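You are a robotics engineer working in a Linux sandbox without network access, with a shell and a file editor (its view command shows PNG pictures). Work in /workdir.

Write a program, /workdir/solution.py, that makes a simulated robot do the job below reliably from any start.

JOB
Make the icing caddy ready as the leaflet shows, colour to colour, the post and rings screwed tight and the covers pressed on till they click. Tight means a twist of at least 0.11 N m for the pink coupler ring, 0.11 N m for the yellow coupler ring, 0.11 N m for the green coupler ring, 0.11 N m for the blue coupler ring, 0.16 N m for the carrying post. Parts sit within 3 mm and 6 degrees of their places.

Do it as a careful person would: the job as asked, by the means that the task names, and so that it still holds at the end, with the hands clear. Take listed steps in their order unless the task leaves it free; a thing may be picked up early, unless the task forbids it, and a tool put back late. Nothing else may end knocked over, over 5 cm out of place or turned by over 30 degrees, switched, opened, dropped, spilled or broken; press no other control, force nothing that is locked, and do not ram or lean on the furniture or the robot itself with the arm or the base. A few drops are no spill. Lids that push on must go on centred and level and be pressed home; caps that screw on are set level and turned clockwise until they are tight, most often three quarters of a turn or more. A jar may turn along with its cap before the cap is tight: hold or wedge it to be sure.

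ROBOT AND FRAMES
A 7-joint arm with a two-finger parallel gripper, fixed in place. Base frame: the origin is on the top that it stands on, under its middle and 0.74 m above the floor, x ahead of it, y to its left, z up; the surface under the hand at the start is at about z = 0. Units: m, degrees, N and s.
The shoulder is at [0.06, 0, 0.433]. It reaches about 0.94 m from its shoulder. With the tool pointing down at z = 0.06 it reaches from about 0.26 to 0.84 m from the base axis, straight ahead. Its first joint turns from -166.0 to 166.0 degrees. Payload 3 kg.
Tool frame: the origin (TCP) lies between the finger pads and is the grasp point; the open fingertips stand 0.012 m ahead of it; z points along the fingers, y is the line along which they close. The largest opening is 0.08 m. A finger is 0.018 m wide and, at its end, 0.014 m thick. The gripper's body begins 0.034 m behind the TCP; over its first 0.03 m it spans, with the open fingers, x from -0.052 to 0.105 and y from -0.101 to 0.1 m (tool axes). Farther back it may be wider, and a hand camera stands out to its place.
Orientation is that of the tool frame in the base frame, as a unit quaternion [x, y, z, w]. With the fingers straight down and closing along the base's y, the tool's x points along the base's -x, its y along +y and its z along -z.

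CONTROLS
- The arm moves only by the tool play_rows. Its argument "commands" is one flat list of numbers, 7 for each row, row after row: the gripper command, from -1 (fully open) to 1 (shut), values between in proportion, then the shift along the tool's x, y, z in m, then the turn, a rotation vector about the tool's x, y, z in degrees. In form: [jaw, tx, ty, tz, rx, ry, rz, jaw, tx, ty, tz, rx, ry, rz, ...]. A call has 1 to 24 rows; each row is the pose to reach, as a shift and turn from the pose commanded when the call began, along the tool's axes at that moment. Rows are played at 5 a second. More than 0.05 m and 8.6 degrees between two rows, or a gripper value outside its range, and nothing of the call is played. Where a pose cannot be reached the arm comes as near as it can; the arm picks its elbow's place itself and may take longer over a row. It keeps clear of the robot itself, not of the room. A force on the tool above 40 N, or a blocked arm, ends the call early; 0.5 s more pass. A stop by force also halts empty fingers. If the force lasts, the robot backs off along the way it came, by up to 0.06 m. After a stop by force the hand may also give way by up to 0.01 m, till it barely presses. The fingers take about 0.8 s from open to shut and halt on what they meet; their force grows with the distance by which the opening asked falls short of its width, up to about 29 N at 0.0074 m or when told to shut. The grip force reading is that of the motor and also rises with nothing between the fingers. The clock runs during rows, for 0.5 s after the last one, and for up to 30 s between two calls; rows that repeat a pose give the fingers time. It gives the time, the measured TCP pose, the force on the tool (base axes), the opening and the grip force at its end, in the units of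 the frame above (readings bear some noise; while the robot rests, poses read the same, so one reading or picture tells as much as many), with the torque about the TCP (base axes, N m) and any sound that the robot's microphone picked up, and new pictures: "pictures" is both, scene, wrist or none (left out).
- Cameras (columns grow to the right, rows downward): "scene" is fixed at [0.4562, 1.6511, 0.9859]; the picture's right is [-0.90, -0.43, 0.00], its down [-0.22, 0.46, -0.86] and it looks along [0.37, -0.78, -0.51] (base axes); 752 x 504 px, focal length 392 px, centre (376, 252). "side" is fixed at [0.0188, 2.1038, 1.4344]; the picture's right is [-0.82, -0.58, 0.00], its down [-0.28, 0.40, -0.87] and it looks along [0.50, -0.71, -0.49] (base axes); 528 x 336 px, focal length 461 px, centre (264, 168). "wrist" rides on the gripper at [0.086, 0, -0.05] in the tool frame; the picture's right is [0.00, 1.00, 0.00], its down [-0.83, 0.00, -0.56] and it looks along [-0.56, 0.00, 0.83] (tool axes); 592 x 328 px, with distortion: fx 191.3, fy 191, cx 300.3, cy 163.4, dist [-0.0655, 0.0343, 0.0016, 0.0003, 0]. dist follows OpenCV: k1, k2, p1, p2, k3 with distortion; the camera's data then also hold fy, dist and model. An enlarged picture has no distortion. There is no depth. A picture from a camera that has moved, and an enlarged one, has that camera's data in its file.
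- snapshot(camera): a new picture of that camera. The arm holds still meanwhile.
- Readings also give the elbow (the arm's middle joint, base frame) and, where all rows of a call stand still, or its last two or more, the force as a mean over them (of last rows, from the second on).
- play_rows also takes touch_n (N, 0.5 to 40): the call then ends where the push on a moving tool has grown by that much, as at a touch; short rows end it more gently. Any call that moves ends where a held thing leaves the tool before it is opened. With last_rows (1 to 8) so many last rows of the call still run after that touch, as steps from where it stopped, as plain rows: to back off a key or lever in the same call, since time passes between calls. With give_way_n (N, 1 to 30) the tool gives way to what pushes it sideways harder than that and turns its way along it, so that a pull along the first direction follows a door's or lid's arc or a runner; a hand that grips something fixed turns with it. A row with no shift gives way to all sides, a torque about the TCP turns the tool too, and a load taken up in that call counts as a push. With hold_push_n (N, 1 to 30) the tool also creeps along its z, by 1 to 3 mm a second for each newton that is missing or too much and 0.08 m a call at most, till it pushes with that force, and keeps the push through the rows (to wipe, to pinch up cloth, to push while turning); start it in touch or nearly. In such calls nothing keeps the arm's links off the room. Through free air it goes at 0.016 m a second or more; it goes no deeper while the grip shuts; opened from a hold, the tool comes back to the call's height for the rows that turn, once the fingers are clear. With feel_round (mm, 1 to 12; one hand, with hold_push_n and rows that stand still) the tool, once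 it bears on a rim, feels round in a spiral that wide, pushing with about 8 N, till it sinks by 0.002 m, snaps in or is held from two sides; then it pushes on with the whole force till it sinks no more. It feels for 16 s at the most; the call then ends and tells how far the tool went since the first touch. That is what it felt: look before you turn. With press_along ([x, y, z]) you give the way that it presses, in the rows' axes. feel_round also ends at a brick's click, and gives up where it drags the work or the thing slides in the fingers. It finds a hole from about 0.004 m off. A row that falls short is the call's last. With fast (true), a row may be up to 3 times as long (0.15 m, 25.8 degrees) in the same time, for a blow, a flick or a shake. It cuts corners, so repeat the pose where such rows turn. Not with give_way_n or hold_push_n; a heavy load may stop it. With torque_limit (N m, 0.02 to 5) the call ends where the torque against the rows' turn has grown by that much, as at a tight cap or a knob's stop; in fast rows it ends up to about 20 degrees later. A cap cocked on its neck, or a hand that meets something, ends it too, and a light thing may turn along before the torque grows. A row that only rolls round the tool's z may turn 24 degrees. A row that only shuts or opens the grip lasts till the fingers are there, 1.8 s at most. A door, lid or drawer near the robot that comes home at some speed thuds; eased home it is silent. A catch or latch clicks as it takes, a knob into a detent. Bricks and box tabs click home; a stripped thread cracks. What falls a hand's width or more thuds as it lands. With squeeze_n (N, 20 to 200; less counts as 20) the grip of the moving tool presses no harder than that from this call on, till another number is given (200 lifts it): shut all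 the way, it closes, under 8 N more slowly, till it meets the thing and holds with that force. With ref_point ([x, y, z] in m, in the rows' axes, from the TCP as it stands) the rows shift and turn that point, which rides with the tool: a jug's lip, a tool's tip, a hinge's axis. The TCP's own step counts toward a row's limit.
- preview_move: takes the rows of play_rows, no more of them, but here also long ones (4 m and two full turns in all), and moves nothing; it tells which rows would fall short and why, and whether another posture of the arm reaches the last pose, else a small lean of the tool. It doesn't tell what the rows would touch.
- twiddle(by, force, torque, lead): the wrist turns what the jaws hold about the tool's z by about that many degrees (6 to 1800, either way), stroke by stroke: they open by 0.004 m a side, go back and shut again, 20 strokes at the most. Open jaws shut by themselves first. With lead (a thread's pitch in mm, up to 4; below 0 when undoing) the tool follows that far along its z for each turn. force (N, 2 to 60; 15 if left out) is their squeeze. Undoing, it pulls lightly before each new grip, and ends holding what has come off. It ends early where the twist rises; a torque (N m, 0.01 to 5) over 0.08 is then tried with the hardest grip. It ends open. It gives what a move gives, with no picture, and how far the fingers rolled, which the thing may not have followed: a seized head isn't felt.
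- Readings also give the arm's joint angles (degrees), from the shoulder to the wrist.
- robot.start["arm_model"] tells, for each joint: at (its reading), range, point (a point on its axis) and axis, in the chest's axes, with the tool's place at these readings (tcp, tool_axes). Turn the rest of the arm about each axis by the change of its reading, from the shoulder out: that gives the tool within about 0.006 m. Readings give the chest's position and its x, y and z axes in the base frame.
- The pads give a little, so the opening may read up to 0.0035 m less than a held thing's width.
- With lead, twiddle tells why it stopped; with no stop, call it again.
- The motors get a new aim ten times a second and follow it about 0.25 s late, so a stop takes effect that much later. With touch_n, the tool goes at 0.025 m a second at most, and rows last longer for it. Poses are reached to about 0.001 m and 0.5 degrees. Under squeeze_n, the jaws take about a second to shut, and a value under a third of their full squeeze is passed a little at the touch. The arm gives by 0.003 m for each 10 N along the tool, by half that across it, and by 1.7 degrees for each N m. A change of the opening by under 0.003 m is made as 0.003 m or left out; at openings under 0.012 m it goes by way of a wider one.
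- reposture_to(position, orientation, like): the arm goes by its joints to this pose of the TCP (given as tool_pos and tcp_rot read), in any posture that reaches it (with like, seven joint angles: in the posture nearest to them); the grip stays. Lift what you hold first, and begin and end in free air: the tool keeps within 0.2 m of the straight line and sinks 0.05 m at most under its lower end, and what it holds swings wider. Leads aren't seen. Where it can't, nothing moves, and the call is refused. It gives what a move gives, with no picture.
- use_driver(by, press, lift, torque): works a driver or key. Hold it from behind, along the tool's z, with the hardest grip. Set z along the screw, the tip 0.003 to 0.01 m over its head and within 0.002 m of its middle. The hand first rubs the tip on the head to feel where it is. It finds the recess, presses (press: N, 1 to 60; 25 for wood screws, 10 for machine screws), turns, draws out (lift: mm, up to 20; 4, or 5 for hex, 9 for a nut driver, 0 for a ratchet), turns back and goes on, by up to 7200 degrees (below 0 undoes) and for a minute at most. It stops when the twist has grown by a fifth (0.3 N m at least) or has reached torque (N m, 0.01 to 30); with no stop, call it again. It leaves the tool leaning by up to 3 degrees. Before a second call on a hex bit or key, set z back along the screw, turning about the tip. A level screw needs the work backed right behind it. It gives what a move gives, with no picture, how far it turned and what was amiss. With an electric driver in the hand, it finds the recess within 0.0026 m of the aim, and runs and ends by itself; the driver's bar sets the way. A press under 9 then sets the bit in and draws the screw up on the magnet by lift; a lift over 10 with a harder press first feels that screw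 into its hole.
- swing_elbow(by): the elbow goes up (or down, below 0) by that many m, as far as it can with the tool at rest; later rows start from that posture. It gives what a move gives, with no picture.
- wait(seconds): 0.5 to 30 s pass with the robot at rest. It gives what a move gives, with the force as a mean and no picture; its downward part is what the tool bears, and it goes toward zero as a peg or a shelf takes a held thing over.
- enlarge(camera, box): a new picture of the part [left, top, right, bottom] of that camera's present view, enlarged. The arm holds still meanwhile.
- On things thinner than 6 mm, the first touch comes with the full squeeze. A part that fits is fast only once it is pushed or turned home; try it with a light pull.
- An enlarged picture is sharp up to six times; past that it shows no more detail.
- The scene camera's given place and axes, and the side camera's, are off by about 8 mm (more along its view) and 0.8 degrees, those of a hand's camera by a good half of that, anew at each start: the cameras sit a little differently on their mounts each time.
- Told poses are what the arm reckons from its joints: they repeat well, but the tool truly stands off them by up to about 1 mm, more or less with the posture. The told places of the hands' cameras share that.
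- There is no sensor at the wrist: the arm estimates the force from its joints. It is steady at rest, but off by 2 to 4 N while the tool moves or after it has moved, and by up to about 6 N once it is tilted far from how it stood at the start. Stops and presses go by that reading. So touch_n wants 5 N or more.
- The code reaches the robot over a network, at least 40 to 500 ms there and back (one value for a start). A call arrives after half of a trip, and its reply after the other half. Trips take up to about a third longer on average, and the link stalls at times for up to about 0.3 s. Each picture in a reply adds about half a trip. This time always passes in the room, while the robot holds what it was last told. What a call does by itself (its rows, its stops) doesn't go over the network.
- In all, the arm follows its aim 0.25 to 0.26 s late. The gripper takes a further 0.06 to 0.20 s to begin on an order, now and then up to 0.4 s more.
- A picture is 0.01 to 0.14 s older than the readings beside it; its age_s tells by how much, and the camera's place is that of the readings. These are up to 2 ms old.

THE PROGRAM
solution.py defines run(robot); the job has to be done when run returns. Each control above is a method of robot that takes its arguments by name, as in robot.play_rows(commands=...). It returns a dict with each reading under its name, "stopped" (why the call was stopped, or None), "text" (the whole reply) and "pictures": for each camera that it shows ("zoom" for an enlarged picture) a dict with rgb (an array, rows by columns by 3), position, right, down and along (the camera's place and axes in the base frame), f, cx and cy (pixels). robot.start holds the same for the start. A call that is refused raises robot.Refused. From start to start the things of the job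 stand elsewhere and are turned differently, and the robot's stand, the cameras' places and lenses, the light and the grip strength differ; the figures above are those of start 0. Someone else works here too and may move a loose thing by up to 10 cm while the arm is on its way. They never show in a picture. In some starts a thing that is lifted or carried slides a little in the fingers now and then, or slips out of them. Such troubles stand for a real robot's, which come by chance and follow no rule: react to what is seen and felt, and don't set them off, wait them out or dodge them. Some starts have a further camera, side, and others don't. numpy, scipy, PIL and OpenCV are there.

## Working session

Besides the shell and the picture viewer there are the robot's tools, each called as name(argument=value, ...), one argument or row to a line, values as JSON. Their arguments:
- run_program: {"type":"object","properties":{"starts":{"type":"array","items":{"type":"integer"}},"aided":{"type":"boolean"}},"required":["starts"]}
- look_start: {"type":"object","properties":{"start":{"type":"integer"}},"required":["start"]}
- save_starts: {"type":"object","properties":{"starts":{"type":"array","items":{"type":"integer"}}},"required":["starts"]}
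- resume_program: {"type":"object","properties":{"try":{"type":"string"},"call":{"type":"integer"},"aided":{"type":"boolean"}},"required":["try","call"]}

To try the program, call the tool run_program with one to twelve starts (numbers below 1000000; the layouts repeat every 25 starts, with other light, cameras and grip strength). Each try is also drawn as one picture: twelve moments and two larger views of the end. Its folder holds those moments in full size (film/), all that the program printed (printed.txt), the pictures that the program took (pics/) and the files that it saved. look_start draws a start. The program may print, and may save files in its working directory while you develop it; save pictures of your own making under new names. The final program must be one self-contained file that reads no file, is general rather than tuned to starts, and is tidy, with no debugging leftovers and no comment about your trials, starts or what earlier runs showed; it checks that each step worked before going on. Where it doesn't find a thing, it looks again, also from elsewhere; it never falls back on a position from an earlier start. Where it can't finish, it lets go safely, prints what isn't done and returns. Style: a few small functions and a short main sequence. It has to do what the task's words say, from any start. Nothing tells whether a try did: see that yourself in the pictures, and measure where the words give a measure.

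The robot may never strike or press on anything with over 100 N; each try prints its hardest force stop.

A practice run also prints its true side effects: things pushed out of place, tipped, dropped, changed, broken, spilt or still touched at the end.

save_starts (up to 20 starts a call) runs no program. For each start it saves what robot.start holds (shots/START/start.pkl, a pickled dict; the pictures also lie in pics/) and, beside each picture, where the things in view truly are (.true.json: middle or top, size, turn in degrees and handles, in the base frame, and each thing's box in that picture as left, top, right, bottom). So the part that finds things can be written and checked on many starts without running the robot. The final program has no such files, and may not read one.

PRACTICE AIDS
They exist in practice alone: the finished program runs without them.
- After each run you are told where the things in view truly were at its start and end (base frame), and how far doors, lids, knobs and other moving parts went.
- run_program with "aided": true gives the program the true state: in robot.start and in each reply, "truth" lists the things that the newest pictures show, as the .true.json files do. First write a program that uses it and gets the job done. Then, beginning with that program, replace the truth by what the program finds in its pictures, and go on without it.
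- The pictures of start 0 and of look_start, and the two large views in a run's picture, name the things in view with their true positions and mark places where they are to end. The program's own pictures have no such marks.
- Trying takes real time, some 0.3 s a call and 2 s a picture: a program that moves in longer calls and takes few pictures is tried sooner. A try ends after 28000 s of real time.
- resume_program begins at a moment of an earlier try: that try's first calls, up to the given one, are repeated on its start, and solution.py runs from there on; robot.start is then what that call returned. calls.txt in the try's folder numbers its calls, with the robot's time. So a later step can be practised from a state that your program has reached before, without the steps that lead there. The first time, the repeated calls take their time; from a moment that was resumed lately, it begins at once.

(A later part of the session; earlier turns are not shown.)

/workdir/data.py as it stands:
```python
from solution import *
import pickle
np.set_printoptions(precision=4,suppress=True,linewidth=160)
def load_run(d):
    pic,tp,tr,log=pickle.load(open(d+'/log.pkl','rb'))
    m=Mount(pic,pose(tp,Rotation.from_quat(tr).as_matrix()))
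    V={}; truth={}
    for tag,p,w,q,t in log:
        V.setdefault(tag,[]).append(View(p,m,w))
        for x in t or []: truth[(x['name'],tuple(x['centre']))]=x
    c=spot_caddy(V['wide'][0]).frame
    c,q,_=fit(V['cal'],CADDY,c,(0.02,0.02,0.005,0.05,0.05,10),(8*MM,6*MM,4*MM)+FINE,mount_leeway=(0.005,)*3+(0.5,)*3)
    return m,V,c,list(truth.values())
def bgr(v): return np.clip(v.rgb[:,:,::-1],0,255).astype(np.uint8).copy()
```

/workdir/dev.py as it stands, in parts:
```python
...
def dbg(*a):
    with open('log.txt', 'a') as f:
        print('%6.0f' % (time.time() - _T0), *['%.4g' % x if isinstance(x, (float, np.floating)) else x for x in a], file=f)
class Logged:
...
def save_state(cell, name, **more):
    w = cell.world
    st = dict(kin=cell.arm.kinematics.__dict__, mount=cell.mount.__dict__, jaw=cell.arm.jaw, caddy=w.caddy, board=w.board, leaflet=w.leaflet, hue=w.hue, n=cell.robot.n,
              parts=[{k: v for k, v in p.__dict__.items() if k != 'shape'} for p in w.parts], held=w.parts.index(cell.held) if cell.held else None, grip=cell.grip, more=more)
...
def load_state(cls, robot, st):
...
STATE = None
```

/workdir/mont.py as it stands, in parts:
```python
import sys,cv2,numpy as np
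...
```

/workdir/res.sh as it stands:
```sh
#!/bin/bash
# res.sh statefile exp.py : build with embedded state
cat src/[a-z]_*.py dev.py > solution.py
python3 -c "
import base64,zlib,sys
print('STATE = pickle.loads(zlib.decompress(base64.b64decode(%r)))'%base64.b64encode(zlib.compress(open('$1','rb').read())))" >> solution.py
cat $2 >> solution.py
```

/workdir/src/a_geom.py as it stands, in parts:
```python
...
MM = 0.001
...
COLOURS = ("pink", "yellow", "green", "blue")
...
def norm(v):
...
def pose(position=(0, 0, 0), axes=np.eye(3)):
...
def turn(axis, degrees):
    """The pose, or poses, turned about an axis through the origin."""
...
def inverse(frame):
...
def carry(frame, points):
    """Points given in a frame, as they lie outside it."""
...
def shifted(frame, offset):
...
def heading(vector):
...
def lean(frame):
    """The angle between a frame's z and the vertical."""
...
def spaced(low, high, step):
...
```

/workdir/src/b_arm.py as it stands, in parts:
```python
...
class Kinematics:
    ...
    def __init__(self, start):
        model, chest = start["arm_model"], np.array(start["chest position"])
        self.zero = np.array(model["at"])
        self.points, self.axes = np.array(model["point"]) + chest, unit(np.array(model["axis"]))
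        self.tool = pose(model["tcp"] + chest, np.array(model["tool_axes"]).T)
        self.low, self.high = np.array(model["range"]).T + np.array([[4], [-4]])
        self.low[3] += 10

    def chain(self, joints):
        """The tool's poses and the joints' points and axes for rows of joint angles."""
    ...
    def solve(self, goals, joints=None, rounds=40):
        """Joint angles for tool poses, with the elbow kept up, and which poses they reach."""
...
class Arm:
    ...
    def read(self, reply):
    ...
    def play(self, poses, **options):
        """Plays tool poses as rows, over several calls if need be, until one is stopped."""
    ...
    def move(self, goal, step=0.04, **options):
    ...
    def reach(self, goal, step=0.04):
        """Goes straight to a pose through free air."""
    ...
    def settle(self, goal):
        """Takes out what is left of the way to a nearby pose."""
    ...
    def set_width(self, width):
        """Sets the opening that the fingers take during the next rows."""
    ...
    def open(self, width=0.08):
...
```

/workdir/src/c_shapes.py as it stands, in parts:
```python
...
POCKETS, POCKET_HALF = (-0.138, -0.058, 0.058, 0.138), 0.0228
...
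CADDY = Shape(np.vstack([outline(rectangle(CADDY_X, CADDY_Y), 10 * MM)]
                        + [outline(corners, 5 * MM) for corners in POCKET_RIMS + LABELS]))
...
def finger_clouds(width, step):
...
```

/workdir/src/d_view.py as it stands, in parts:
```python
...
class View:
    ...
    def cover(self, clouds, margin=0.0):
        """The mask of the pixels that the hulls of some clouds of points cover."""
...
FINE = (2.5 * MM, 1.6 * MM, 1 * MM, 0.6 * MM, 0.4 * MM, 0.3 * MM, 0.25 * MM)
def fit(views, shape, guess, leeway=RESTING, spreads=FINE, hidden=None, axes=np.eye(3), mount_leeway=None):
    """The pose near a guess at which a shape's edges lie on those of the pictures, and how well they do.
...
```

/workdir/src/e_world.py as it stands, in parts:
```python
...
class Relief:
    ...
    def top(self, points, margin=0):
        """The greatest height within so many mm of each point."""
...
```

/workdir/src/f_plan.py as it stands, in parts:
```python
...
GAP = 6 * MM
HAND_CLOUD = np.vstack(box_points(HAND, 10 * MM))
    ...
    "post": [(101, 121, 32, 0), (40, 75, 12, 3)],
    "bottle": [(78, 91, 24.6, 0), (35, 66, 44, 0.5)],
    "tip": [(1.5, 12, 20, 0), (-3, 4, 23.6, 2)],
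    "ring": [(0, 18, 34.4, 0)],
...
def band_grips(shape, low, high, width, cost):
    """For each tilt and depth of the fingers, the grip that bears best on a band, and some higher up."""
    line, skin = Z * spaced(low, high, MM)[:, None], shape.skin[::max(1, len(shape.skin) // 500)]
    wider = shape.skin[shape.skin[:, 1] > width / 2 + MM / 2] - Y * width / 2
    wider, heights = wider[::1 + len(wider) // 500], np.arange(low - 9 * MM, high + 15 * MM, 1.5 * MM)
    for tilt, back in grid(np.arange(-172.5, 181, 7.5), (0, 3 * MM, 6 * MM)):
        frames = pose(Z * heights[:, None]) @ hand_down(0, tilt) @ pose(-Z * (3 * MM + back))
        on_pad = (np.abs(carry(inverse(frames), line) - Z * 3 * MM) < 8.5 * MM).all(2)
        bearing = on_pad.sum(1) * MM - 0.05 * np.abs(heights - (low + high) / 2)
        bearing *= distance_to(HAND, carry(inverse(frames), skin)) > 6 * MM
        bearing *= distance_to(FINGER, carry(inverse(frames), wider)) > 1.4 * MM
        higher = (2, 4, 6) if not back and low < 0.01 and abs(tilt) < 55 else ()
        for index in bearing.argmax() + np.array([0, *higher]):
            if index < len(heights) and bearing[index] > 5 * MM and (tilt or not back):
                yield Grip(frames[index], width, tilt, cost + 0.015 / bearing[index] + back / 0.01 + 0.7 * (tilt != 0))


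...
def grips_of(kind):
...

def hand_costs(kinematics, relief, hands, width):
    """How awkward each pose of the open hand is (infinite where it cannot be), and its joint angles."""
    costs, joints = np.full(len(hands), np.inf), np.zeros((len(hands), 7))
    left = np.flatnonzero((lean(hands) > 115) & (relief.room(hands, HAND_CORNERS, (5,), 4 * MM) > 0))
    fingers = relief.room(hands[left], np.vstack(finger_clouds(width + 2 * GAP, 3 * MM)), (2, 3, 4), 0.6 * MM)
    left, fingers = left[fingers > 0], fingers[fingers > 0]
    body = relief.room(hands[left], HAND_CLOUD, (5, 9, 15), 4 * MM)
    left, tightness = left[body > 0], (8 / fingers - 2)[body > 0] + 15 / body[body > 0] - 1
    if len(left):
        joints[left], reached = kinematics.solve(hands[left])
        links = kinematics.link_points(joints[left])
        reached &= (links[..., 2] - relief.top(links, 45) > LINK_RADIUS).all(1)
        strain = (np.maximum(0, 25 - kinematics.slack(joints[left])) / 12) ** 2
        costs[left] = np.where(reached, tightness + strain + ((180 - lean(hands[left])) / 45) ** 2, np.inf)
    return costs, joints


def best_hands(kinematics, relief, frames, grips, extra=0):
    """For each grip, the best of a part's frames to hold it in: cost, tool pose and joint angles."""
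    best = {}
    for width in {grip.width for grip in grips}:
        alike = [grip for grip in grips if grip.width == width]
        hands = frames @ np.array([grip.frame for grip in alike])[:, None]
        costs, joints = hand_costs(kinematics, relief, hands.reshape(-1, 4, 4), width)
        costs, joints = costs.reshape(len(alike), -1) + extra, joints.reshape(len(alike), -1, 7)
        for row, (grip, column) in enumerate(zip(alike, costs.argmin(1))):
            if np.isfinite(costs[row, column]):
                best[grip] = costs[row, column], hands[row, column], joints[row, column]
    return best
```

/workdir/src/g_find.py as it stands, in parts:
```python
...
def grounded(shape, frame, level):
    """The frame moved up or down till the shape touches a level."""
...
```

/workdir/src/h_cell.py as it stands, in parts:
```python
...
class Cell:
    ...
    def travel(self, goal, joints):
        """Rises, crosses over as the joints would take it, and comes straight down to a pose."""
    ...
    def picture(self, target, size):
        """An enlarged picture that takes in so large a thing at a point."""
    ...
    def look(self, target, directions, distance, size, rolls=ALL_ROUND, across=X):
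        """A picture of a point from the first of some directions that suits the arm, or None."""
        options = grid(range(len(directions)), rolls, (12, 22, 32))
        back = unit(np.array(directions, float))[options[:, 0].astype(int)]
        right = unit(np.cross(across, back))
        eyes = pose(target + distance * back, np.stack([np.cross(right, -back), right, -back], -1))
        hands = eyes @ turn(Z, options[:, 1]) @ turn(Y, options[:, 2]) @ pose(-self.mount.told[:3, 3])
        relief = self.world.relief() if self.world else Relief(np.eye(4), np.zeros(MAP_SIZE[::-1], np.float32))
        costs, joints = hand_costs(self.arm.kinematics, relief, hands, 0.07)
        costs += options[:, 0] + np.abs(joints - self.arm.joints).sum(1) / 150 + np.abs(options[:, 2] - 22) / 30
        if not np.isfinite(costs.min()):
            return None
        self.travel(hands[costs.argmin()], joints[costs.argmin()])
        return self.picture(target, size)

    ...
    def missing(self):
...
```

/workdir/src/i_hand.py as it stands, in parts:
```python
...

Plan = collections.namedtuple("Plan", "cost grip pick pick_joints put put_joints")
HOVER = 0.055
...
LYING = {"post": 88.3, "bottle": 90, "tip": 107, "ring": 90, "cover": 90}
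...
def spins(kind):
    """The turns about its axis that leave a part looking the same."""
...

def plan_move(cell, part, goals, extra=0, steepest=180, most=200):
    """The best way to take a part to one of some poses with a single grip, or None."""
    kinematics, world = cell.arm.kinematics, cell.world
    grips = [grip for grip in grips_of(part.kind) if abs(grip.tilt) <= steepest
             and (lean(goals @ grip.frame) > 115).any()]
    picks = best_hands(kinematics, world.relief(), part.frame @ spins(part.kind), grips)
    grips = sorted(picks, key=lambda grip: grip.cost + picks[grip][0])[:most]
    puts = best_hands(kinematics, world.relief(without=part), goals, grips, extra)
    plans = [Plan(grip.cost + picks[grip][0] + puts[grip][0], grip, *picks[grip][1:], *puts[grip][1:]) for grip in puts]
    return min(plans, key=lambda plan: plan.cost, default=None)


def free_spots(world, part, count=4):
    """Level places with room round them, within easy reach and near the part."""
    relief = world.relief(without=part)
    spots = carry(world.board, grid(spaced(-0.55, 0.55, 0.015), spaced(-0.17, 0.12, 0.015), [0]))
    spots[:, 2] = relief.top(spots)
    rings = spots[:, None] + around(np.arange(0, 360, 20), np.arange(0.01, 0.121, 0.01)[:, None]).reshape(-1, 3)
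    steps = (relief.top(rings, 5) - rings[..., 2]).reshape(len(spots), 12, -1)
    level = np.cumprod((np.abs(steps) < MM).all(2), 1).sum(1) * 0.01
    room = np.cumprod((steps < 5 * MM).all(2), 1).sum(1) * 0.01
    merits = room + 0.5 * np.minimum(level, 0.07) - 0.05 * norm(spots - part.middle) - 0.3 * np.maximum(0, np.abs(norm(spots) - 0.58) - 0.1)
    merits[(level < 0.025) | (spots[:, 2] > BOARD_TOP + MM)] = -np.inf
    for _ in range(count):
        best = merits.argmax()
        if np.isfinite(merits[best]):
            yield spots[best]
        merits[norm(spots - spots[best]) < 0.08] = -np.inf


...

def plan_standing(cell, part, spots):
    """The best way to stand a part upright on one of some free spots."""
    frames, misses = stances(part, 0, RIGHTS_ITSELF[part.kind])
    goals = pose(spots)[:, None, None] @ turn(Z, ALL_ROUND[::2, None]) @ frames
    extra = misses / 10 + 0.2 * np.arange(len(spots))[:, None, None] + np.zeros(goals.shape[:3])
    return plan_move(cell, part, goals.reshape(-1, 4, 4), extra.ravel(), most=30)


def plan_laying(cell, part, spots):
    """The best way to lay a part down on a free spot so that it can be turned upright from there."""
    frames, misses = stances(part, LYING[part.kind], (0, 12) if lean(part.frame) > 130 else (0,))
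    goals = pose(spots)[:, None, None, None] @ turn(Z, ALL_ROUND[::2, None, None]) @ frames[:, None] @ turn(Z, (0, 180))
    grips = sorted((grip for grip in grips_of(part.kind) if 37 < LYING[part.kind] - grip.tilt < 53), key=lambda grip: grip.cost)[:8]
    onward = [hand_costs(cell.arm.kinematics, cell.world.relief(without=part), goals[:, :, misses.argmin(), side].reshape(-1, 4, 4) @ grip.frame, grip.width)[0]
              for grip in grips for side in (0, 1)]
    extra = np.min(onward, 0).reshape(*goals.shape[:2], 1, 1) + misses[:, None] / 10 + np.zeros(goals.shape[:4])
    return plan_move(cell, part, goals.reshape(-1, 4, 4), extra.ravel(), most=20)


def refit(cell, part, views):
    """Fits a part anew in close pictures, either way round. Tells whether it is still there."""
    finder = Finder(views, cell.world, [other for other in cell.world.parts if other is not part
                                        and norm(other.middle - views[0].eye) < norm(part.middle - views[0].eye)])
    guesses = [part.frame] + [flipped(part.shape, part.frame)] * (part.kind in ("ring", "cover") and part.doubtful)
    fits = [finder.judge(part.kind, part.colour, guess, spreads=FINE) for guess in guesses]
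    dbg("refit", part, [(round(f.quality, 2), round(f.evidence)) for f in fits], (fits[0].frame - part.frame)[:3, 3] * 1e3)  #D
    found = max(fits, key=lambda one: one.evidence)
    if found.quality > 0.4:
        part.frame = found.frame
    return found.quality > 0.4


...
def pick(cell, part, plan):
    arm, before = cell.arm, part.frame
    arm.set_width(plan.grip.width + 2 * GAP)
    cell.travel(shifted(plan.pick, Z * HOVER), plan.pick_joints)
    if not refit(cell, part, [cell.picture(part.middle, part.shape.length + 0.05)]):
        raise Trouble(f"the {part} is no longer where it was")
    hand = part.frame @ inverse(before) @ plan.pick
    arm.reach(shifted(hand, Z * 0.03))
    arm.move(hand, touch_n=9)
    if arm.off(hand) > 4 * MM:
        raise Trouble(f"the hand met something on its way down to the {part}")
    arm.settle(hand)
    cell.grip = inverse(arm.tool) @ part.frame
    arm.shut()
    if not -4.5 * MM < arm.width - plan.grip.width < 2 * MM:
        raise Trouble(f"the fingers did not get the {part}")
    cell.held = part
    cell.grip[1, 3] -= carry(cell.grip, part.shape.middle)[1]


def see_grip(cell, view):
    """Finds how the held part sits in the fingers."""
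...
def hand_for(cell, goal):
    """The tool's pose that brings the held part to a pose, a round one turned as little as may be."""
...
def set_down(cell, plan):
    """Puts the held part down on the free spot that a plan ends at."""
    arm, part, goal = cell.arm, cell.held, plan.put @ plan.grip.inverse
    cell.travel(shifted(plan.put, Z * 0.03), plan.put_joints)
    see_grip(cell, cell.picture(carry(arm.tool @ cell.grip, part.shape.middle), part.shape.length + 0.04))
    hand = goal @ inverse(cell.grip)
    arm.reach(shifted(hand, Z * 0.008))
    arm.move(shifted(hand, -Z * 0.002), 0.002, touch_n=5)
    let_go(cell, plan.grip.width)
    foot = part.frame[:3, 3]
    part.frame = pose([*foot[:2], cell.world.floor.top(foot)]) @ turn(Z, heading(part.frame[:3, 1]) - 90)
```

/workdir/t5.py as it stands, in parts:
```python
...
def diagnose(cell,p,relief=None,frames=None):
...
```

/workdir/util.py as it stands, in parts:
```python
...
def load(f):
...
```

```bash
cd /workdir
python3 - <<'E'
s=open('/workdir/src/b_arm.py').read()
s=s.replace("np.array([[4], [-4]])","np.array([[2], [-2]])").replace("self.low[3] += 10","self.low[3] += 20")
open('/workdir/src/b_arm.py','w').write(s)
s=open('/workdir/src/f_plan.py').read()
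s=s.replace('"tip": [(1.5, 12, 20, 0), (-3, 4, 23.6, 2)],','"tip": [(1.5, 15, 20, 0), (-3, 4, 23.6, 2)],')
s=s.replace('(35, 66, 44, 0.5)]','(35, 66, 44, 0.5), (4, 24, 44, 2.5)]')
s=s.replace("def hand_costs(kinematics, relief, hands, width):","def hand_costs(kinematics, relief, hands, opening):").replace("finger_clouds(width + 2 * GAP, 3 * MM)","finger_clouds(opening, 3 * MM)")
s=s.replace("def best_hands(kinematics, relief, frames, grips, extra=0):","def best_hands(kinematics, relief, frames, grips, extra=0, gap=GAP):").replace("hands.reshape(-1, 4, 4), width)","hands.reshape(-1, 4, 4), width + 2 * gap)")
open('/workdir/src/f_plan.py','w').write(s)
s=open('/workdir/src/h_cell.py').read()
s=s.replace("relief, hands, 0.07)","relief, hands, 0.08)")
open('/workdir/src/h_cell.py','w').write(s)
s=open('/workdir/src/i_hand.py').read()
a=s.index("def plan_move"); b=s.index("def free_spots")
s=s[:a]+'''def ways_to_pick(cell, part):
    """Sets of grips that can take a part where it is: with room to spare, closely, or askew."""
    relief = cell.world.relief()
    for gap, skews in ((GAP, [0]), (3.5 * MM, [0]), (11 * MM, [-24, -12, 12, 24])):
        frames = pose(part.middle) @ turn(Z, skews)[:, None] @ pose(-part.middle) @ part.frame @ spins(part.kind)
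        extra = np.repeat(np.abs(skews) / 8, frames.shape[1])
        best = best_hands(cell.arm.kinematics, relief, frames.reshape(-1, 4, 4), grips_of(part.kind), extra, gap)
        yield {grip: Hold(cost + grip.cost, hand, joints, grip.width + 2 * gap) for grip, (cost, hand, joints) in best.items()}


def plan_move(cell, part, picks, goals, extra=0, most=60):
    """The best way to take a part to one of some poses with a single grip, or None."""
    grips = [grip for grip in picks if (lean(goals @ grip.frame) > 115).any()]
    grips = sorted(grips, key=lambda grip: picks[grip].cost + (180 - lean(goals @ grip.frame).max()) / 30)[:most]
    puts = best_hands(cell.arm.kinematics, cell.world.relief(without=part), goals, grips, extra)
    plans = [Plan(picks[grip].cost + put[0], grip, picks[grip], Hold(*put, grip.width + 2 * GAP))
             for grip, put in puts.items()]
    return min(plans, key=lambda plan: plan.cost, default=None)


'''+s[b:]
s=s.replace('''Plan = collections.namedtuple("Plan", "cost grip pick pick_joints put put_joints")''','''Hold = collections.namedtuple("Hold", "cost hand joints opening")
Plan = collections.namedtuple("Plan", "cost grip pick put")''')
s=s.replace("def plan_standing(cell, part, spots)","def plan_standing(cell, part, picks, spots)").replace("def plan_laying(cell, part, spots)","def plan_laying(cell, part, picks, spots)")
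s=s.replace("plan_move(cell, part, goals.reshape","plan_move(cell, part, picks, goals.reshape")
s=s.replace("@ grip.frame, grip.width)[0]","@ grip.frame, grip.width + 2 * GAP)[0]")
s=s.replace("spaced(-0.55, 0.55, 0.015)","spaced(-0.51, 0.51, 0.015)")
s=s.replace("arm.set_width(plan.grip.width + 2 * GAP)\n    cell.travel(shifted(plan.pick, Z * HOVER), plan.pick_joints)","arm.set_width(plan.pick.opening)\n    cell.travel(shifted(plan.pick.hand, Z * HOVER), plan.pick.joints)")
s=s.replace("hand = part.frame @ inverse(before) @ plan.pick\n","hand = part.frame @ inverse(before) @ plan.pick.hand\n")
s=s.replace("    cell.grip = inverse(arm.tool) @ part.frame\n","    cell.grip = plan.grip.inverse.copy()\n").replace("    cell.grip[1, 3] -= carry(cell.grip, part.shape.middle)[1]\n","")
s=s.replace("plan.put @ plan.grip.inverse","plan.put.hand @ plan.grip.inverse").replace("cell.travel(shifted(plan.put, Z * 0.03), plan.put_joints)","cell.travel(shifted(plan.put.hand, Z * 0.03), plan.put.joints)")
s=s.replace('''    foot = part.frame[:3, 3]
    part.frame = pose([*foot[:2], cell.world.floor.top(foot)]) @ turn(Z, heading(part.frame[:3, 1]) - 90)
''','''    tilt = LYING[part.kind] if lean(goal) > 60 else 0
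    across = goal[:3, 1] if not tilt else np.cross(Z, goal[:3, 2])
    anchor = part.shape.middle * bool(tilt)
    resting = pose(carry(goal, anchor)) @ turn(Z, heading(across) - 90) @ turn(Y, tilt) @ pose(-anchor)
    part.frame = grounded(part.shape, resting, cell.world.floor.top(carry(goal, anchor)))
''')
s=s.replace('''def refit(''','''def plan_next(cell, part, places):
    """How to bring a part to its place, or failing that a step nearer; and whether it gets there."""
    for picks in ways_to_pick(cell, part):
        upright = {grip: hold for grip, hold in picks.items() if part.kind != "post" or grip.tilt == 0}
        direct = plan_move(cell, part, upright, places) if len(places) else None
        if direct and direct.cost < 7:
            return direct, True
        spots = np.array(list(free_spots(cell.world, part)))
        options = [(direct, 0), (plan_standing(cell, part, picks, spots), 4), (plan_laying(cell, part, picks, spots), 5 + 4 * (part.kind != "cover"))]
        dbg("options", part, [plan and round(plan.cost + more, 1) for plan, more in options])  #D
        options = [(plan.cost + more, plan) for plan, more in options if plan]
        if options:
            plan = min(options, key=lambda option: option[0])[1]
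            return plan, plan is direct
    return None, False


def refit(''')
open('/workdir/src/i_hand.py','w').write(s)
E
cat > t4.py <<'E'
from data import *
import time,sys,solution
solution.dbg=lambda *a:print('      ',*a)
np.set_printoptions(precision=3)
H={'post':0.05,'bottle':0.022,'tip':0.113,'ring':0.0995,'cover':0.1175}
for f in sys.argv[1:]:
  cell=load_state(Cell,None,pickle.load(open(f,'rb'))); W=cell.world; print(f,cell.missing())
  cell.arm.kinematics.low[[1,3]]=-97,28; cell.arm.kinematics.high[1]=97
  for kind in ('post','bottle','tip','ring','cover'):
   for n,p in enumerate([p for p in W.parts if p.kind==kind]):
    x=0 if p.kind=='post' else POCKETS[COLOURS.index(p.colour) if p.colour else n]
    place=W.board@pose([x,0,H[kind]])
    for step in range(4):
        t=time.time()
        pl,done=plan_next(cell,p,place@spins(p.kind))
        d=pl and 'cost %.1f tilt %d w %d/%d pick lean %.0f put lean %.0f q %s %s'%(pl.cost,pl.grip.tilt,pl.grip.width*1e3,pl.pick.opening*1e3,180-lean(pl.pick.hand),180-lean(pl.put.hand),pl.pick.joints.round().astype(int),pl.put.joints.round().astype(int))
        if not done or pl.cost>5 or step: print('%-13s lean %3.0f'%(p,lean(p.frame)),done,d,'%.1fs'%(time.time()-t))
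        if done or not pl: break
        g=pl.put.hand@pl.grip.inverse; tilt=LYING[kind] if lean(g)>60 else 0
        p.frame=grounded(p.shape,pose(g[:3,3])@turn(Z,heading(g[:3,2]))@turn(Y,tilt),W.floor.top(g[:3,3]))
    p.frame=place
E
./res.sh runs/007_start0/state_0052_survey.pkl /dev/null && python3 t4.py runs/007_start0/state_0052_survey.pkl | cut -c1-170
```

```text
runs/007_start0/state_0052_survey.pkl []
       options post [None, None, np.float64(14.5)]
post          lean  88 False cost 5.5 tilt -82 w 12/24 pick lean 6 put lean 6 q [ 16  60   0  90   5  25 -28] [82 59 -1 94 -9 24 60] 3.8s
       options post [None, np.float64(7.3), np.float64(11.5)]
post          lean  88 False cost 3.3 tilt 45 w 32/44 pick lean 43 put lean 45 q [101  58 -13 100 -85  28 -35] [  73   48    1   99   70   46 -134] 2.5s
post          lean   0 True cost 0.9 tilt 0 w 32/44 pick lean 0 put lean 0 q [ 81  46   0  99   0  34 -68] [  31   24    0  132    0   24 -103] 1.0s
       options tip [None, None, None]
       options tip [None, None, None]
       options tip [None, None, None]
tip           lean 107 False None 2.6s
       options blue ring [None, np.float64(10.1), np.float64(11.3)]
blue ring     lean  90 False cost 6.1 tilt -67 w 34/46 pick lean 27 put lean 53 q [127  53 -36 139 -18  -5  75] [ 80  63  -1  87 -54  67 -32] 3.0s
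blue ring     lean   0 True cost 1.8 tilt 0 w 34/46 pick lean 0 put lean 0 q [ 66  51   0 107   0  22  82] [ 47  29   0 133   0  17 -88] 0.9s
yellow cover  lean  90 True cost 6.4 tilt 45 w 28/40 pick lean 45 put lean 45 q [ 66  42  -2 131 -89  43  -9] [  15   44    0  101   32   73 -154] 0.3s
       options green cover [None, None, None]
       options green cover [None, None, None]
       options green cover [None, None, np.float64(12.7)]
green cover   lean  90 False cost 7.7 tilt 97 w 28/50 pick lean 7 put lean 8 q [ 28  41   6 145  -4 -12 -38] [ 65  51  -3 109 -16  17  78] 4.2s
green cover   lean  90 True cost 3.3 tilt 45 w 28/40 pick lean 45 put lean 45 q [52 66  0 77 36 72 30] [111  58 -57 143  -3  -6  91] 0.3s
```

```bash
cd /workdir && python3 - <<'E'
from t5 import *
cell=load_state(Cell,None,pickle.load(open('runs/007_start0/state_0052_survey.pkl','rb')))
cell.arm.kinematics.low[[1,3]]=-97,28; cell.arm.kinematics.high[1]=97
p=cell.world.parts[16]; W=cell.world; kin=cell.arm.kinematics
W.parts=[p]; relief=W.relief()
rows=[]
for sk in (-36,-24,-12,0):
 fr=pose(p.middle)@turn(Z,sk)@pose(-p.middle)@p.frame@spins('tip')[::12]
 for g in grips_of('tip'):
    if not -150<g.tilt<-105: continue
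    h=fr@g.frame
    h=h[lean(h)>135]
    if not len(h): continue
    q,ok=kin.solve(h)
    T=kin.chain(q)[0]
    for hh,qq,o,t in zip(h,q,ok,T):
        pts=carry(hh,np.vstack(finger_clouds(g.width+2*0.011,3*MM)))
        d=pts[:,2]-relief.top(pts,2); k=d.argmin()
        b=carry(hh,HAND_CLOUD); bb=(b[:,2]-relief.top(b,5)).min()
        if d[k]>-0.002 and bb>0.002: print(sk,g.tilt,round(g.width*1e3),(g.frame[[0,2],3]*1e3).round(1),'lean %.0f fing %.1f at'%(180-lean(hh),d[k]*1e3),'body %.1f'%(bb*1e3),o,'%.1f'%(norm(t[:3,3]-hh[:3,3])*1e3),qq.round())
E
```

```text
-24 -135.0 20 [ 4.2 13.8] lean 28 fing -1.7 at body 6.8 False 0.1 [   5.   91.   21.   43.  -10.   23. -205.]
-24 -135.0 20 [ 6.4 14.6] lean 28 fing 0.1 at body 8.6 False 0.1 [   5.   91.   20.   42.  -10.   24. -205.]
-24 -127.5 20 [ 4.8 14.3] lean 20 fing -1.0 at body 20.9 False 22.8 [  12.   96.    9.   28.    1.   39. -205.]
-24 -127.5 20 [ 7.1 14. ] lean 20 fing 1.4 at body 23.3 False 20.0 [  12.   96.    8.   28.    1.   39. -205.]
-24 -120.0 20 [ 5.2 13.5] lean 13 fing 0.4 at body 22.9 False 73.0 [  14.   97.    4.   28.    2.   49. -205.]
-24 -120.0 20 [ 7.8 12. ] lean 13 fing 3.3 at body 25.8 False 74.8 [  14.   97.    4.   28.    2.   49. -205.]
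-24 -112.5 20 [ 2.8 13.9] lean 5 fing -1.1 at body 20.2 False 109.6 [  15.   97.    2.   28.    1.   59. -203.]
-24 -112.5 20 [ 5.5 12.7] lean 5 fing 1.9 at body 23.2 False 111.6 [  15.   97.    2.   28.    1.   59. -203.]
-24 -112.5 20 [ 8.3 11.6] lean 5 fing 4.8 at body 26.2 False 113.7 [  15.   97.    2.   28.    1.   59. -203.]
-12 -135.0 20 [ 4.2 13.8] lean 28 fing -1.7 at body 6.8 False 16.3 [  -1.   97.   41.   35.  -30.   33. -205.]
-12 -135.0 20 [ 6.4 14.6] lean 28 fing 0.1 at body 8.6 False 16.1 [  -1.   97.   41.   34.  -29.   34. -205.]
-12 -127.5 20 [ 4.8 14.3] lean 20 fing -1.0 at body 20.9 False 26.7 [   7.   97.   24.   28.  -13.   43. -205.]
-12 -127.5 20 [ 7.1 14. ] lean 20 fing 1.4 at body 23.3 False 28.0 [   7.   97.   24.   28.  -13.   43. -205.]
-12 -120.0 20 [ 5.2 13.5] lean 13 fing 0.4 at body 22.9 False 75.8 [  11.   97.   14.   28.   -8.   51. -205.]
-12 -120.0 20 [ 7.8 12. ] lean 13 fing 3.3 at body 25.8 False 76.9 [  11.   97.   14.   28.   -8.   51. -205.]
-12 -112.5 20 [ 2.8 13.9] lean 5 fing -1.1 at body 20.2 False 112.1 [  14.   97.    7.   28.   -5.   60. -205.]
-12 -112.5 20 [ 5.5 12.7] lean 5 fing 1.9 at body 23.2 False 114.0 [  14.   97.    7.   28.   -5.   60. -205.]
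-12 -112.5 20 [ 8.3 11.6] lean 5 fing 4.8 at body 26.2 False 115.9 [  14.   97.    7.   28.   -5.   60. -205.]
0 -142.5 20 [ 5.5 13.9] lean 35 fing -0.7 at body 6.9 False 19.9 [ 11.  97.   5.  28.  37.  40. 103.]
0 -135.0 20 [ 4.2 13.8] lean 28 fing -1.7 at body 14.8 False 34.5 [ 10.  97.  11.  28.  17.  43. 114.]
0 -135.0 20 [ 6.4 14.6] lean 28 fing 0.1 at body 16.6 False 36.9 [ 10.  97.  11.  28.  17.  43. 114.]
0 -127.5 20 [ 4.8 14.3] lean 20 fing -1.0 at body 20.9 False 63.0 [ 12.  97.   7.  28.  13.  48. 115.]
0 -127.5 20 [ 7.1 14. ] lean 20 fing 1.4 at body 23.3 False 65.3 [ 12.  97.   6.  28.  13.  48. 115.]
0 -120.0 20 [ 5.2 13.5] lean 13 fing 0.4 at body 22.9 False 91.2 [ 13.  97.   1.  28.  11.  55. 115.]
0 -120.0 20 [ 7.8 12. ] lean 13 fing 3.3 at body 25.8 False 93.1 [ 13.  97.   1.  28.  12.  55. 115.]
0 -112.5 20 [ 2.8 13.9] lean 5 fing -1.1 at body 20.2 False 116.4 [ 15.  97.  -3.  28.   9.  61. 115.]
0 -112.5 20 [ 5.5 12.7] lean 5 fing 1.9 at body 23.2 False 118.5 [ 15.  97.  -3.  28.  10.  61. 115.]
0 -112.5 20 [ 8.3 11.6] lean 5 fing 4.8 at body 26.2 False 120.5 [ 15.  97.  -4.  28.  10.  62. 115.]
```

```bash
cd /workdir && python3 - <<'E'
s=open('/workdir/src/f_plan.py').read()
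s=s.replace('(-3, 4, 23.6, 2)],','(18, 30, 16, 4)],')
s=s.replace("(0, 3 * MM, 6 * MM)):","(0, 3 * MM, 6 * MM, 9 * MM)):")
s=s.replace("shape.skin[:, 1] > width / 2 + MM / 2] - Y * width / 2","shape.skin[:, 1] > width / 2 + 0.6 * MM] - Y * width / 2")
open('/workdir/src/f_plan.py','w').write(s)
s=open('/workdir/src/i_hand.py').read()
s=s.replace("(11 * MM, [-24, -12, 12, 24])","(10 * MM, [-36, -24, -12, 12, 24, 36])")
open('/workdir/src/i_hand.py','w').write(s)
E
./res.sh runs/007_start0/state_0052_survey.pkl /dev/null && python3 t4.py runs/007_start0/state_0052_survey.pkl | cut -c1-170 | grep -i "tip\|green cover"
python3 - <<'E'
from t5 import *
cell=load_state(Cell,None,pickle.load(open('runs/007_start0/state_0052_survey.pkl','rb')))
cell.arm.kinematics.low[[1,3]]=-97,28; cell.arm.kinematics.high[1]=97
p=cell.world.parts[16]; W=cell.world; kin=cell.arm.kinematics
W.parts=[p]; relief=W.relief()
for sk in (-48,-36,-24,-12):
 fr=pose(p.middle)@turn(Z,sk)@pose(-p.middle)@p.frame@spins('tip')[::12]
 for g in grips_of('tip'):
    if not 125<abs(g.tilt)<150: continue
    h=fr@g.frame
    h=h[lean(h)>135]
    q,ok=kin.solve(h)
    for hh,qq in zip(h[ok],q[ok]):
        pts=carry(hh,np.vstack(finger_clouds(g.width+2*0.010,3*MM)))
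        d=pts[:,2]-relief.top(pts,2); k=d.argmin()
        b=carry(hh,HAND_CLOUD); bb=(b[:,2]-relief.top(b,5)).min()
        if d[k]>-0.012 and bb>0.002: print(sk,g.tilt,round(g.width*1e3),(g.frame[[0,2],3]*1e3).round(1),'lean %.0f fing %.1f at'%(180-lean(hh),d[k]*1e3),carry(inverse(W.board),pts[k]).round(3),'body %.1f'%(bb*1e3),qq.round())
E
```

```text
       options tip [None, None, None]
       options tip [None, None, None]
       options tip [None, None, None]
tip           lean 107 False None 3.0s
       options green cover [None, None, None]
       options green cover [None, None, None]
       options green cover [None, None, np.float64(13.0)]
green cover   lean  90 False cost 8.0 tilt 97 w 28/48 pick lean 7 put lean 8 q [ 28  41   6 145  -4 -11 -38] [ 65  51  -3 110 -16  17  78] 5.4s
green cover   lean  90 True cost 3.3 tilt 45 w 28/40 pick lean 45 put lean 45 q [52 66  0 77 36 72 30] [111  58 -57 143  -3  -6  91] 0.4s
-48 -142.5 16 [ 5.5 27.4] lean 35 fing -9.3 at [-0.301 -0.205  0.01 ] body 3.0 [  15.   95.   -1.   38.   -4.   12. -174.]
-48 -142.5 16 [ 7.3 26.5] lean 35 fing -7.3 at [-0.301 -0.205  0.012] body 5.0 [  16.   94.   -1.   39.   -4.   12. -174.]
-48 -135.0 16 [ 8.5 24.5] lean 28 fing -6.9 at [-0.301 -0.205  0.012] body 15.5 [  16.   95.   -0.   31.   -2.   25. -176.]
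```

```bash
cd /workdir && python3 - <<'E'
s=open('/workdir/src/i_hand.py').read()
s=s.replace("(10 * MM, [-36, -24, -12, 12, 24, 36])","(10 * MM, [-24, -12, 12, 24]), (19 * MM, [-48, -36, 36, 48])")
open('/workdir/src/i_hand.py','w').write(s)
E
cat > exp5.py <<'E'

def bring(cell, part, place):
    while True:
        plan, there = plan_next(cell, part, place @ spins(part.kind))
        dbg('plan', part, there, plan.cost, plan.grip.tilt, plan.grip.width)
        pick(cell, part, plan)
        if there: return plan
        set_down(cell, plan)
        save_state(cell, 'staged')

def strokes(cell, hand, opening):
    yaws = np.arange(0, 360, 7.5)
    hands = hand @ turn(Z, yaws)
    costs, joints = hand_costs(cell.arm.kinematics, cell.world.relief(without=cell.held), hands, opening)
    k = np.where(np.isfinite(costs) & (joints[:, 6] > -190), joints[:, 6], 999).argmin()
    return hands[k], joints[k]

def run(robot):
    robot = Logged(robot)
    cell = load_state(Cell, robot, STATE); W, arm = cell.world, cell.arm
    arm.kinematics.low[[1,3]]=-97,28; arm.kinematics.high[1]=97
    post = [p for p in W.parts if p.kind == 'post'][0]
    place = W.caddy @ pose([0, 0, 0.014])
    plan = bring(cell, post, place)
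    hand, joints = strokes(cell, plan.put.hand, 0.044)
    cell.travel(shifted(hand, Z * 0.012), joints)
    for _ in range(2):
        view = cell.picture(place[:3, 3] + Z * 0.04, 0.2)
        see_grip(cell, view)
        f = fit([view], CADDY, W.caddy, (0.002, 0.002, 0.0002, 0.05, 0.05, 0.2), FINE[1:], [view.cover([carry(view.tool @ cell.grip, c) for c in post.shape.hulls], MM)])
        dbg('caddy', f.quality, (f.frame - W.caddy)[:3, 3] * 1e3)
        hand = hand_for(cell, f.frame @ pose([0, 0, 0.014]))
        arm.reach(shifted(hand, Z * 0.008)); arm.settle(shifted(hand, Z * 0.008))
    for _ in range(3): arm.play([arm.tool])
    save_state(cell, 'over_stud')
    arm.move(shifted(hand, -Z * 0.014), 0.002, touch_n=6)
    dbg('foot', (arm.tool @ cell.grip)[:3, 3] - W.caddy[:3, 3])
    cell.picture(place[:3, 3], 0.08)
    save_state(cell, 'touch')
    for _ in range(3):
        arm.play(arm.tool @ turn(Z, np.arange(1, 7) * 15), hold_push_n=6, torque_limit=0.2)
        dbg('foot', (arm.tool @ cell.grip)[:3, 3] - W.caddy[:3, 3])
    cell.picture(place[:3, 3], 0.08)
    save_state(cell, 'turned')
E
./res.sh runs/007_start0/state_0052_survey.pkl exp5.py && python3 t4.py runs/007_start0/state_0052_survey.pkl | cut -c1-170 | grep -i "tip"
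```

```text
       options tip [None, None, None]
       options tip [None, None, None]
       options tip [None, None, None]
       options tip [None, None, np.float64(21.2)]
tip           lean 107 False cost 12.2 tilt 127 w 20/57 pick lean 20 put lean 20 q [ 15  91   0  35   6  34 -15] [  -1   55    2   97   37   33 -122] 3.8s
       options tip [None, np.float64(11.8), np.float64(12.3)]
tip           lean 107 False cost 7.8 tilt 67 w 20/32 pick lean 40 put lean 44 q [ 12  61  -1  87 -50  54 -40] [  -5   55    4  101   87   35 -142] 1.8s
tip           lean   0 True cost 1.3 tilt 0 w 20/32 pick lean 0 put lean 0 q [  3  55   0  99   0  26 -57] [ 47  28   0 134   0  18 -88] 2.4s
```

resume_program(
  try="007_start0",
  call=52,
)

```text
start 0: the program crashed; ended at 180 s after 21 calls; force stops 0; side effects: none; picture: runs/008_start0/film.png
truly, at the start (base frame, m): pink icing bottle middle [0.823, 0.088, 0.065], turned -41.0 degrees; star piping tip middle [0.568, 0.435, 0.032], turned 21.0 degrees; yellow icing bottle middle [0.621, 0.047, 0.065], turned 122.0 degrees; star piping tip middle [0.6, 0.378, 0.032], turned -112.0 degrees; green icing bottle middle [0.728, 0.049, 0.065], turned -98.0 degrees; star piping tip middle [0.859, 0.221, 0.008], turned -45.0 degrees; blue icing bottle middle [0.55, 0.098, 0.065], turned -13.0 degrees; star piping tip middle [0.542, 0.474, 0.032], turned -160.0 degrees; pink coupler ring middle [0.439, 0.204, 0.023], turned 44.0 degrees; pink tip cover middle [0.471, 0.529, 0.028], turned -119.0 degrees; yellow coupler ring middle [0.24, 0.551, 0.023], turned -15.0 degrees; yellow tip cover middle [0.328, 0.337, 0.028], turned -72.0 degrees; green coupler ring middle [0.392, 0.646, 0.023], turned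 88.0 degrees; green tip cover middle [0.392, 0.26, 0.028], turned -100.0 degrees; blue coupler ring middle [0.147, 0.44, 0.017], turned -48.0 degrees; blue tip cover middle [0.255, 0.428, 0.028], turned -89.0 degrees
truly, at the end (base frame, m): pink icing bottle middle [0.823, 0.088, 0.065], turned -41.0 degrees; star piping tip middle [0.568, 0.435, 0.032], turned 21.0 degrees; yellow icing bottle middle [0.621, 0.047, 0.065], turned 122.0 degrees; star piping tip middle [0.6, 0.378, 0.032], turned -112.0 degrees; green icing bottle middle [0.728, 0.049, 0.065], turned -98.0 degrees; star piping tip middle [0.859, 0.221, 0.008], turned -45.0 degrees; blue icing bottle middle [0.55, 0.098, 0.065], turned -13.0 degrees; star piping tip middle [0.542, 0.474, 0.032], turned -160.0 degrees; pink coupler ring middle [0.439, 0.204, 0.023], turned 45.0 degrees; pink tip cover middle [0.465, 0.53, 0.028], turned 170.0 degrees; yellow coupler ring middle [0.24, 0.551, 0.023], turned -14.0 degrees; yellow tip cover middle [0.325, 0.331, 0.028], turned -111.0 degrees; green coupler ring middle [0.392, 0.646, 0.023], turned 88.0 degrees; green tip cover middle [0.385, 0.259, 0.028], turned -171.0 degrees; blue coupler ring middle [0.147, 0.44, 0.017], turned -48.0 degrees; blue tip cover middle [0.249, 0.426, 0.028], turned -153.0 degrees
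Traceback (most recent call last):
  File "solution.py", line 1333, in run
    plan = bring(cell, post, place)
  File "solution.py", line 1315, in bring
    pick(cell, part, plan)
    ~~~~^^^^^^^^^^^^^^^^^^
  File "solution.py", line 1213, in pick
    raise Trouble(f"the {part} is no longer where it was")
<run_path>.Trouble: the post is no longer where it was
```

```bash
cd /workdir && cut -c1-230 runs/008_start0/log.txt | sed 's/ T \[[^]]*\]//; s/mean force.*//' ; ls runs/008_start0/pics | grep png | tail -4; python3 mont.py 3 592 tmp/m.png $(ls runs/008_start0/pics/*.png | tail -3)
```

```text
   107 options post [None, None, np.float64(14.5)]
   107 plan post False 5.495 -82.5 0.012
   114 #53 play 20r j0.40 [-278.2  -53.   170.6] [ -5.2 -13.2  95.5]  -> t136.0 [719.4 189.7 143.8] F [0.7, 0.6, 0.2] w23.9 q [ 28  46 -13  97  21  34 -38] 
   115 #54 play 4r j0.40 [ 5.2  0.4 56.9] [-0.   0.   0.1]  -> t137.6 [719.8 190.5  86.9] F [2.5, 1.2, -0.8] w23.9 q [ 26  53 -11  94  22  30 -38] 
   116 #55 pic
   116 refit post [(np.float64(0.73), 48)] [-0.9719  0.0269 -0.0068]
   117 #56 play 3r j0.40 [ 3.4  0.6 25. ] [-0.1 -0.2 -0.3]  -> t139.4 [718.8 190.1  61.3] F [2.4, 1.4, 1.5] w23.9 q [ 26  56 -10  92  22  28 -38] 
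   118 #57 play 3r j0.40 [ 3.   0.2 29.5] [0.1 0.1 0. ] {'touch_n': 9} -> t141.8 [718.3 189.9  31.6] F [0.4, 1.7, 2.8] w23.9 q [ 25  61  -9  89  22  26 -39] 
   119 #58 play 3r j0.40 [-0.6  0.1  0. ] [0.1 0.1 0. ]  -> t143.1 [719.3 190.6  31.3] F [1.2, 1.6, 3.1] w23.9 q [ 25  61  -9  89  22  27 -38] 
   120 #59 play 3r j0.40 [ 0.6  0.2 -0.4] [-0.1  0.1  0. ]  -> t144.5 [718.5 190.3  31.8] F [0.9, 1.5, 0.4] w23.9 q [ 25  61  -9  89  22  27 -38] 
   121 #60 play 3r j0.40 [-0.1 -0.1  0.2] [ 0.1 -0.4  0. ]  -> t145.9 [718.5 190.1  32. ] F [1.5, 0.0, -0.1] w23.9 q [ 25  60  -9  89  22  26 -39] 
   124 #61 play 3r j1.00 [-0. -0. -0.] [ 0. -0.  0.]  -> t147.6 [718.4 190.1  31.9] F [1.9, 0.0, 0.2] w11.0 q [ 25  60  -9  89  22  26 -38] 
   131 #62 play 24r j1.00 [ 63.9 631.  -50.6] [1.2 0.8 8.4]  -> t154.1 [264.6 633.   73.1] F [0.2, 0.8, 0.5] w11.0 q [ 90  54 -18  97  22  29  30] 
   133 #63 play 5r j1.00 [74.3 67.6 14.4] [-0.4 -0.8  1. ]  -> t156.7 [167.  653.9  51.4] F [0.9, 1.3, -0.1] w11.0 q [ 99  57 -18  96  22  27  40] 
   135 #64 play 3r j1.00 [ 0.2 -0.7  3.7] [-0.1  0.1  0.3]  -> t158.0 [167.3 652.9  47.5] F [1.8, -0.6, 1.0] w11.0 q [ 98  57 -17  96  22  26  40] 
   135 #65 pic
   135 grip post 0.821 [-0.3359 -0.1729  1.0309] [ 0.0189 -0.1376  0.1273]
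   137 #66 play 3r j1.00 [ 2.2  0.4 20.7] [ 0.2  0.2 -0.4]  -> t159.8 [167.2 653.4  26.8] F [1.5, 0.9, -0.4] w11.0 q [ 98  60 -17  94  22  26  40] 
   139 #67 play 8r j1.00 [ 1.2  0.  10.1] [-0.2  0.1  0.2] {'touch_n': 5} -> t162.5 [166.9 653.5  17.9] F [0.3, -1.0, 2.9] w11.0 q [ 97  61 -16  93  22  25  40] 
   141 #68 play 2r j0.40 [0. 0. 0.] [-0. -0. -0.]  -> t163.9 [166.9 653.5  17.8] F [0.5, -0.4, 1.9] w23.9 q [ 97  61 -16  93  22  25  40] 
   142 #69 play 5r j0.40 [ -4.8   0.2 -49.8] [-0. -0.  0.]  -> t165.6 [167.2 653.6  67.5] F [1.5, -2.0, -1.0] w23.9 q [ 98  54 -17  98  21  28  40] 
   142 STATE staged 69
   146 options post [None, np.float64(7.3), np.float64(11.5)]
   146 plan post False 3.341 45 0.032
   151 #70 play 24r j-0.10 [  27.1   -5.2 -101.3] [  33.7   -5.7 -116.5]  -> t174.7 [138.  630.4 166.1] F [0.8, 1.2, 2.2] w43.9 q [110  40 -24 111 -36  30 -26] 
   154 #71 play 12r j-0.10 [-17.9  18.4   1.9] [ 14.2   5.2 -57. ]  -> t177.9 [118.6 624.9 150.3] F [1.6, 2.4, 5.5] w43.9 q [118  42 -31 114 -65  21 -52] 
   155 #72 play 4r j-0.10 [-52.7  -0.2  55.8] [ 0.1  0.1 -0. ]  -> t179.5 [118.1 624.6  73.3] F [1.1, 1.3, 2.5] w43.9 q [116  54 -30 108 -68  18 -44] 
   155 #73 pic
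   155 refit post [(np.float64(0.38), -3)] [ 1.6315 -0.1034  0.0002]
072_zoom.png
084_zoom.png
094_zoom.png
```

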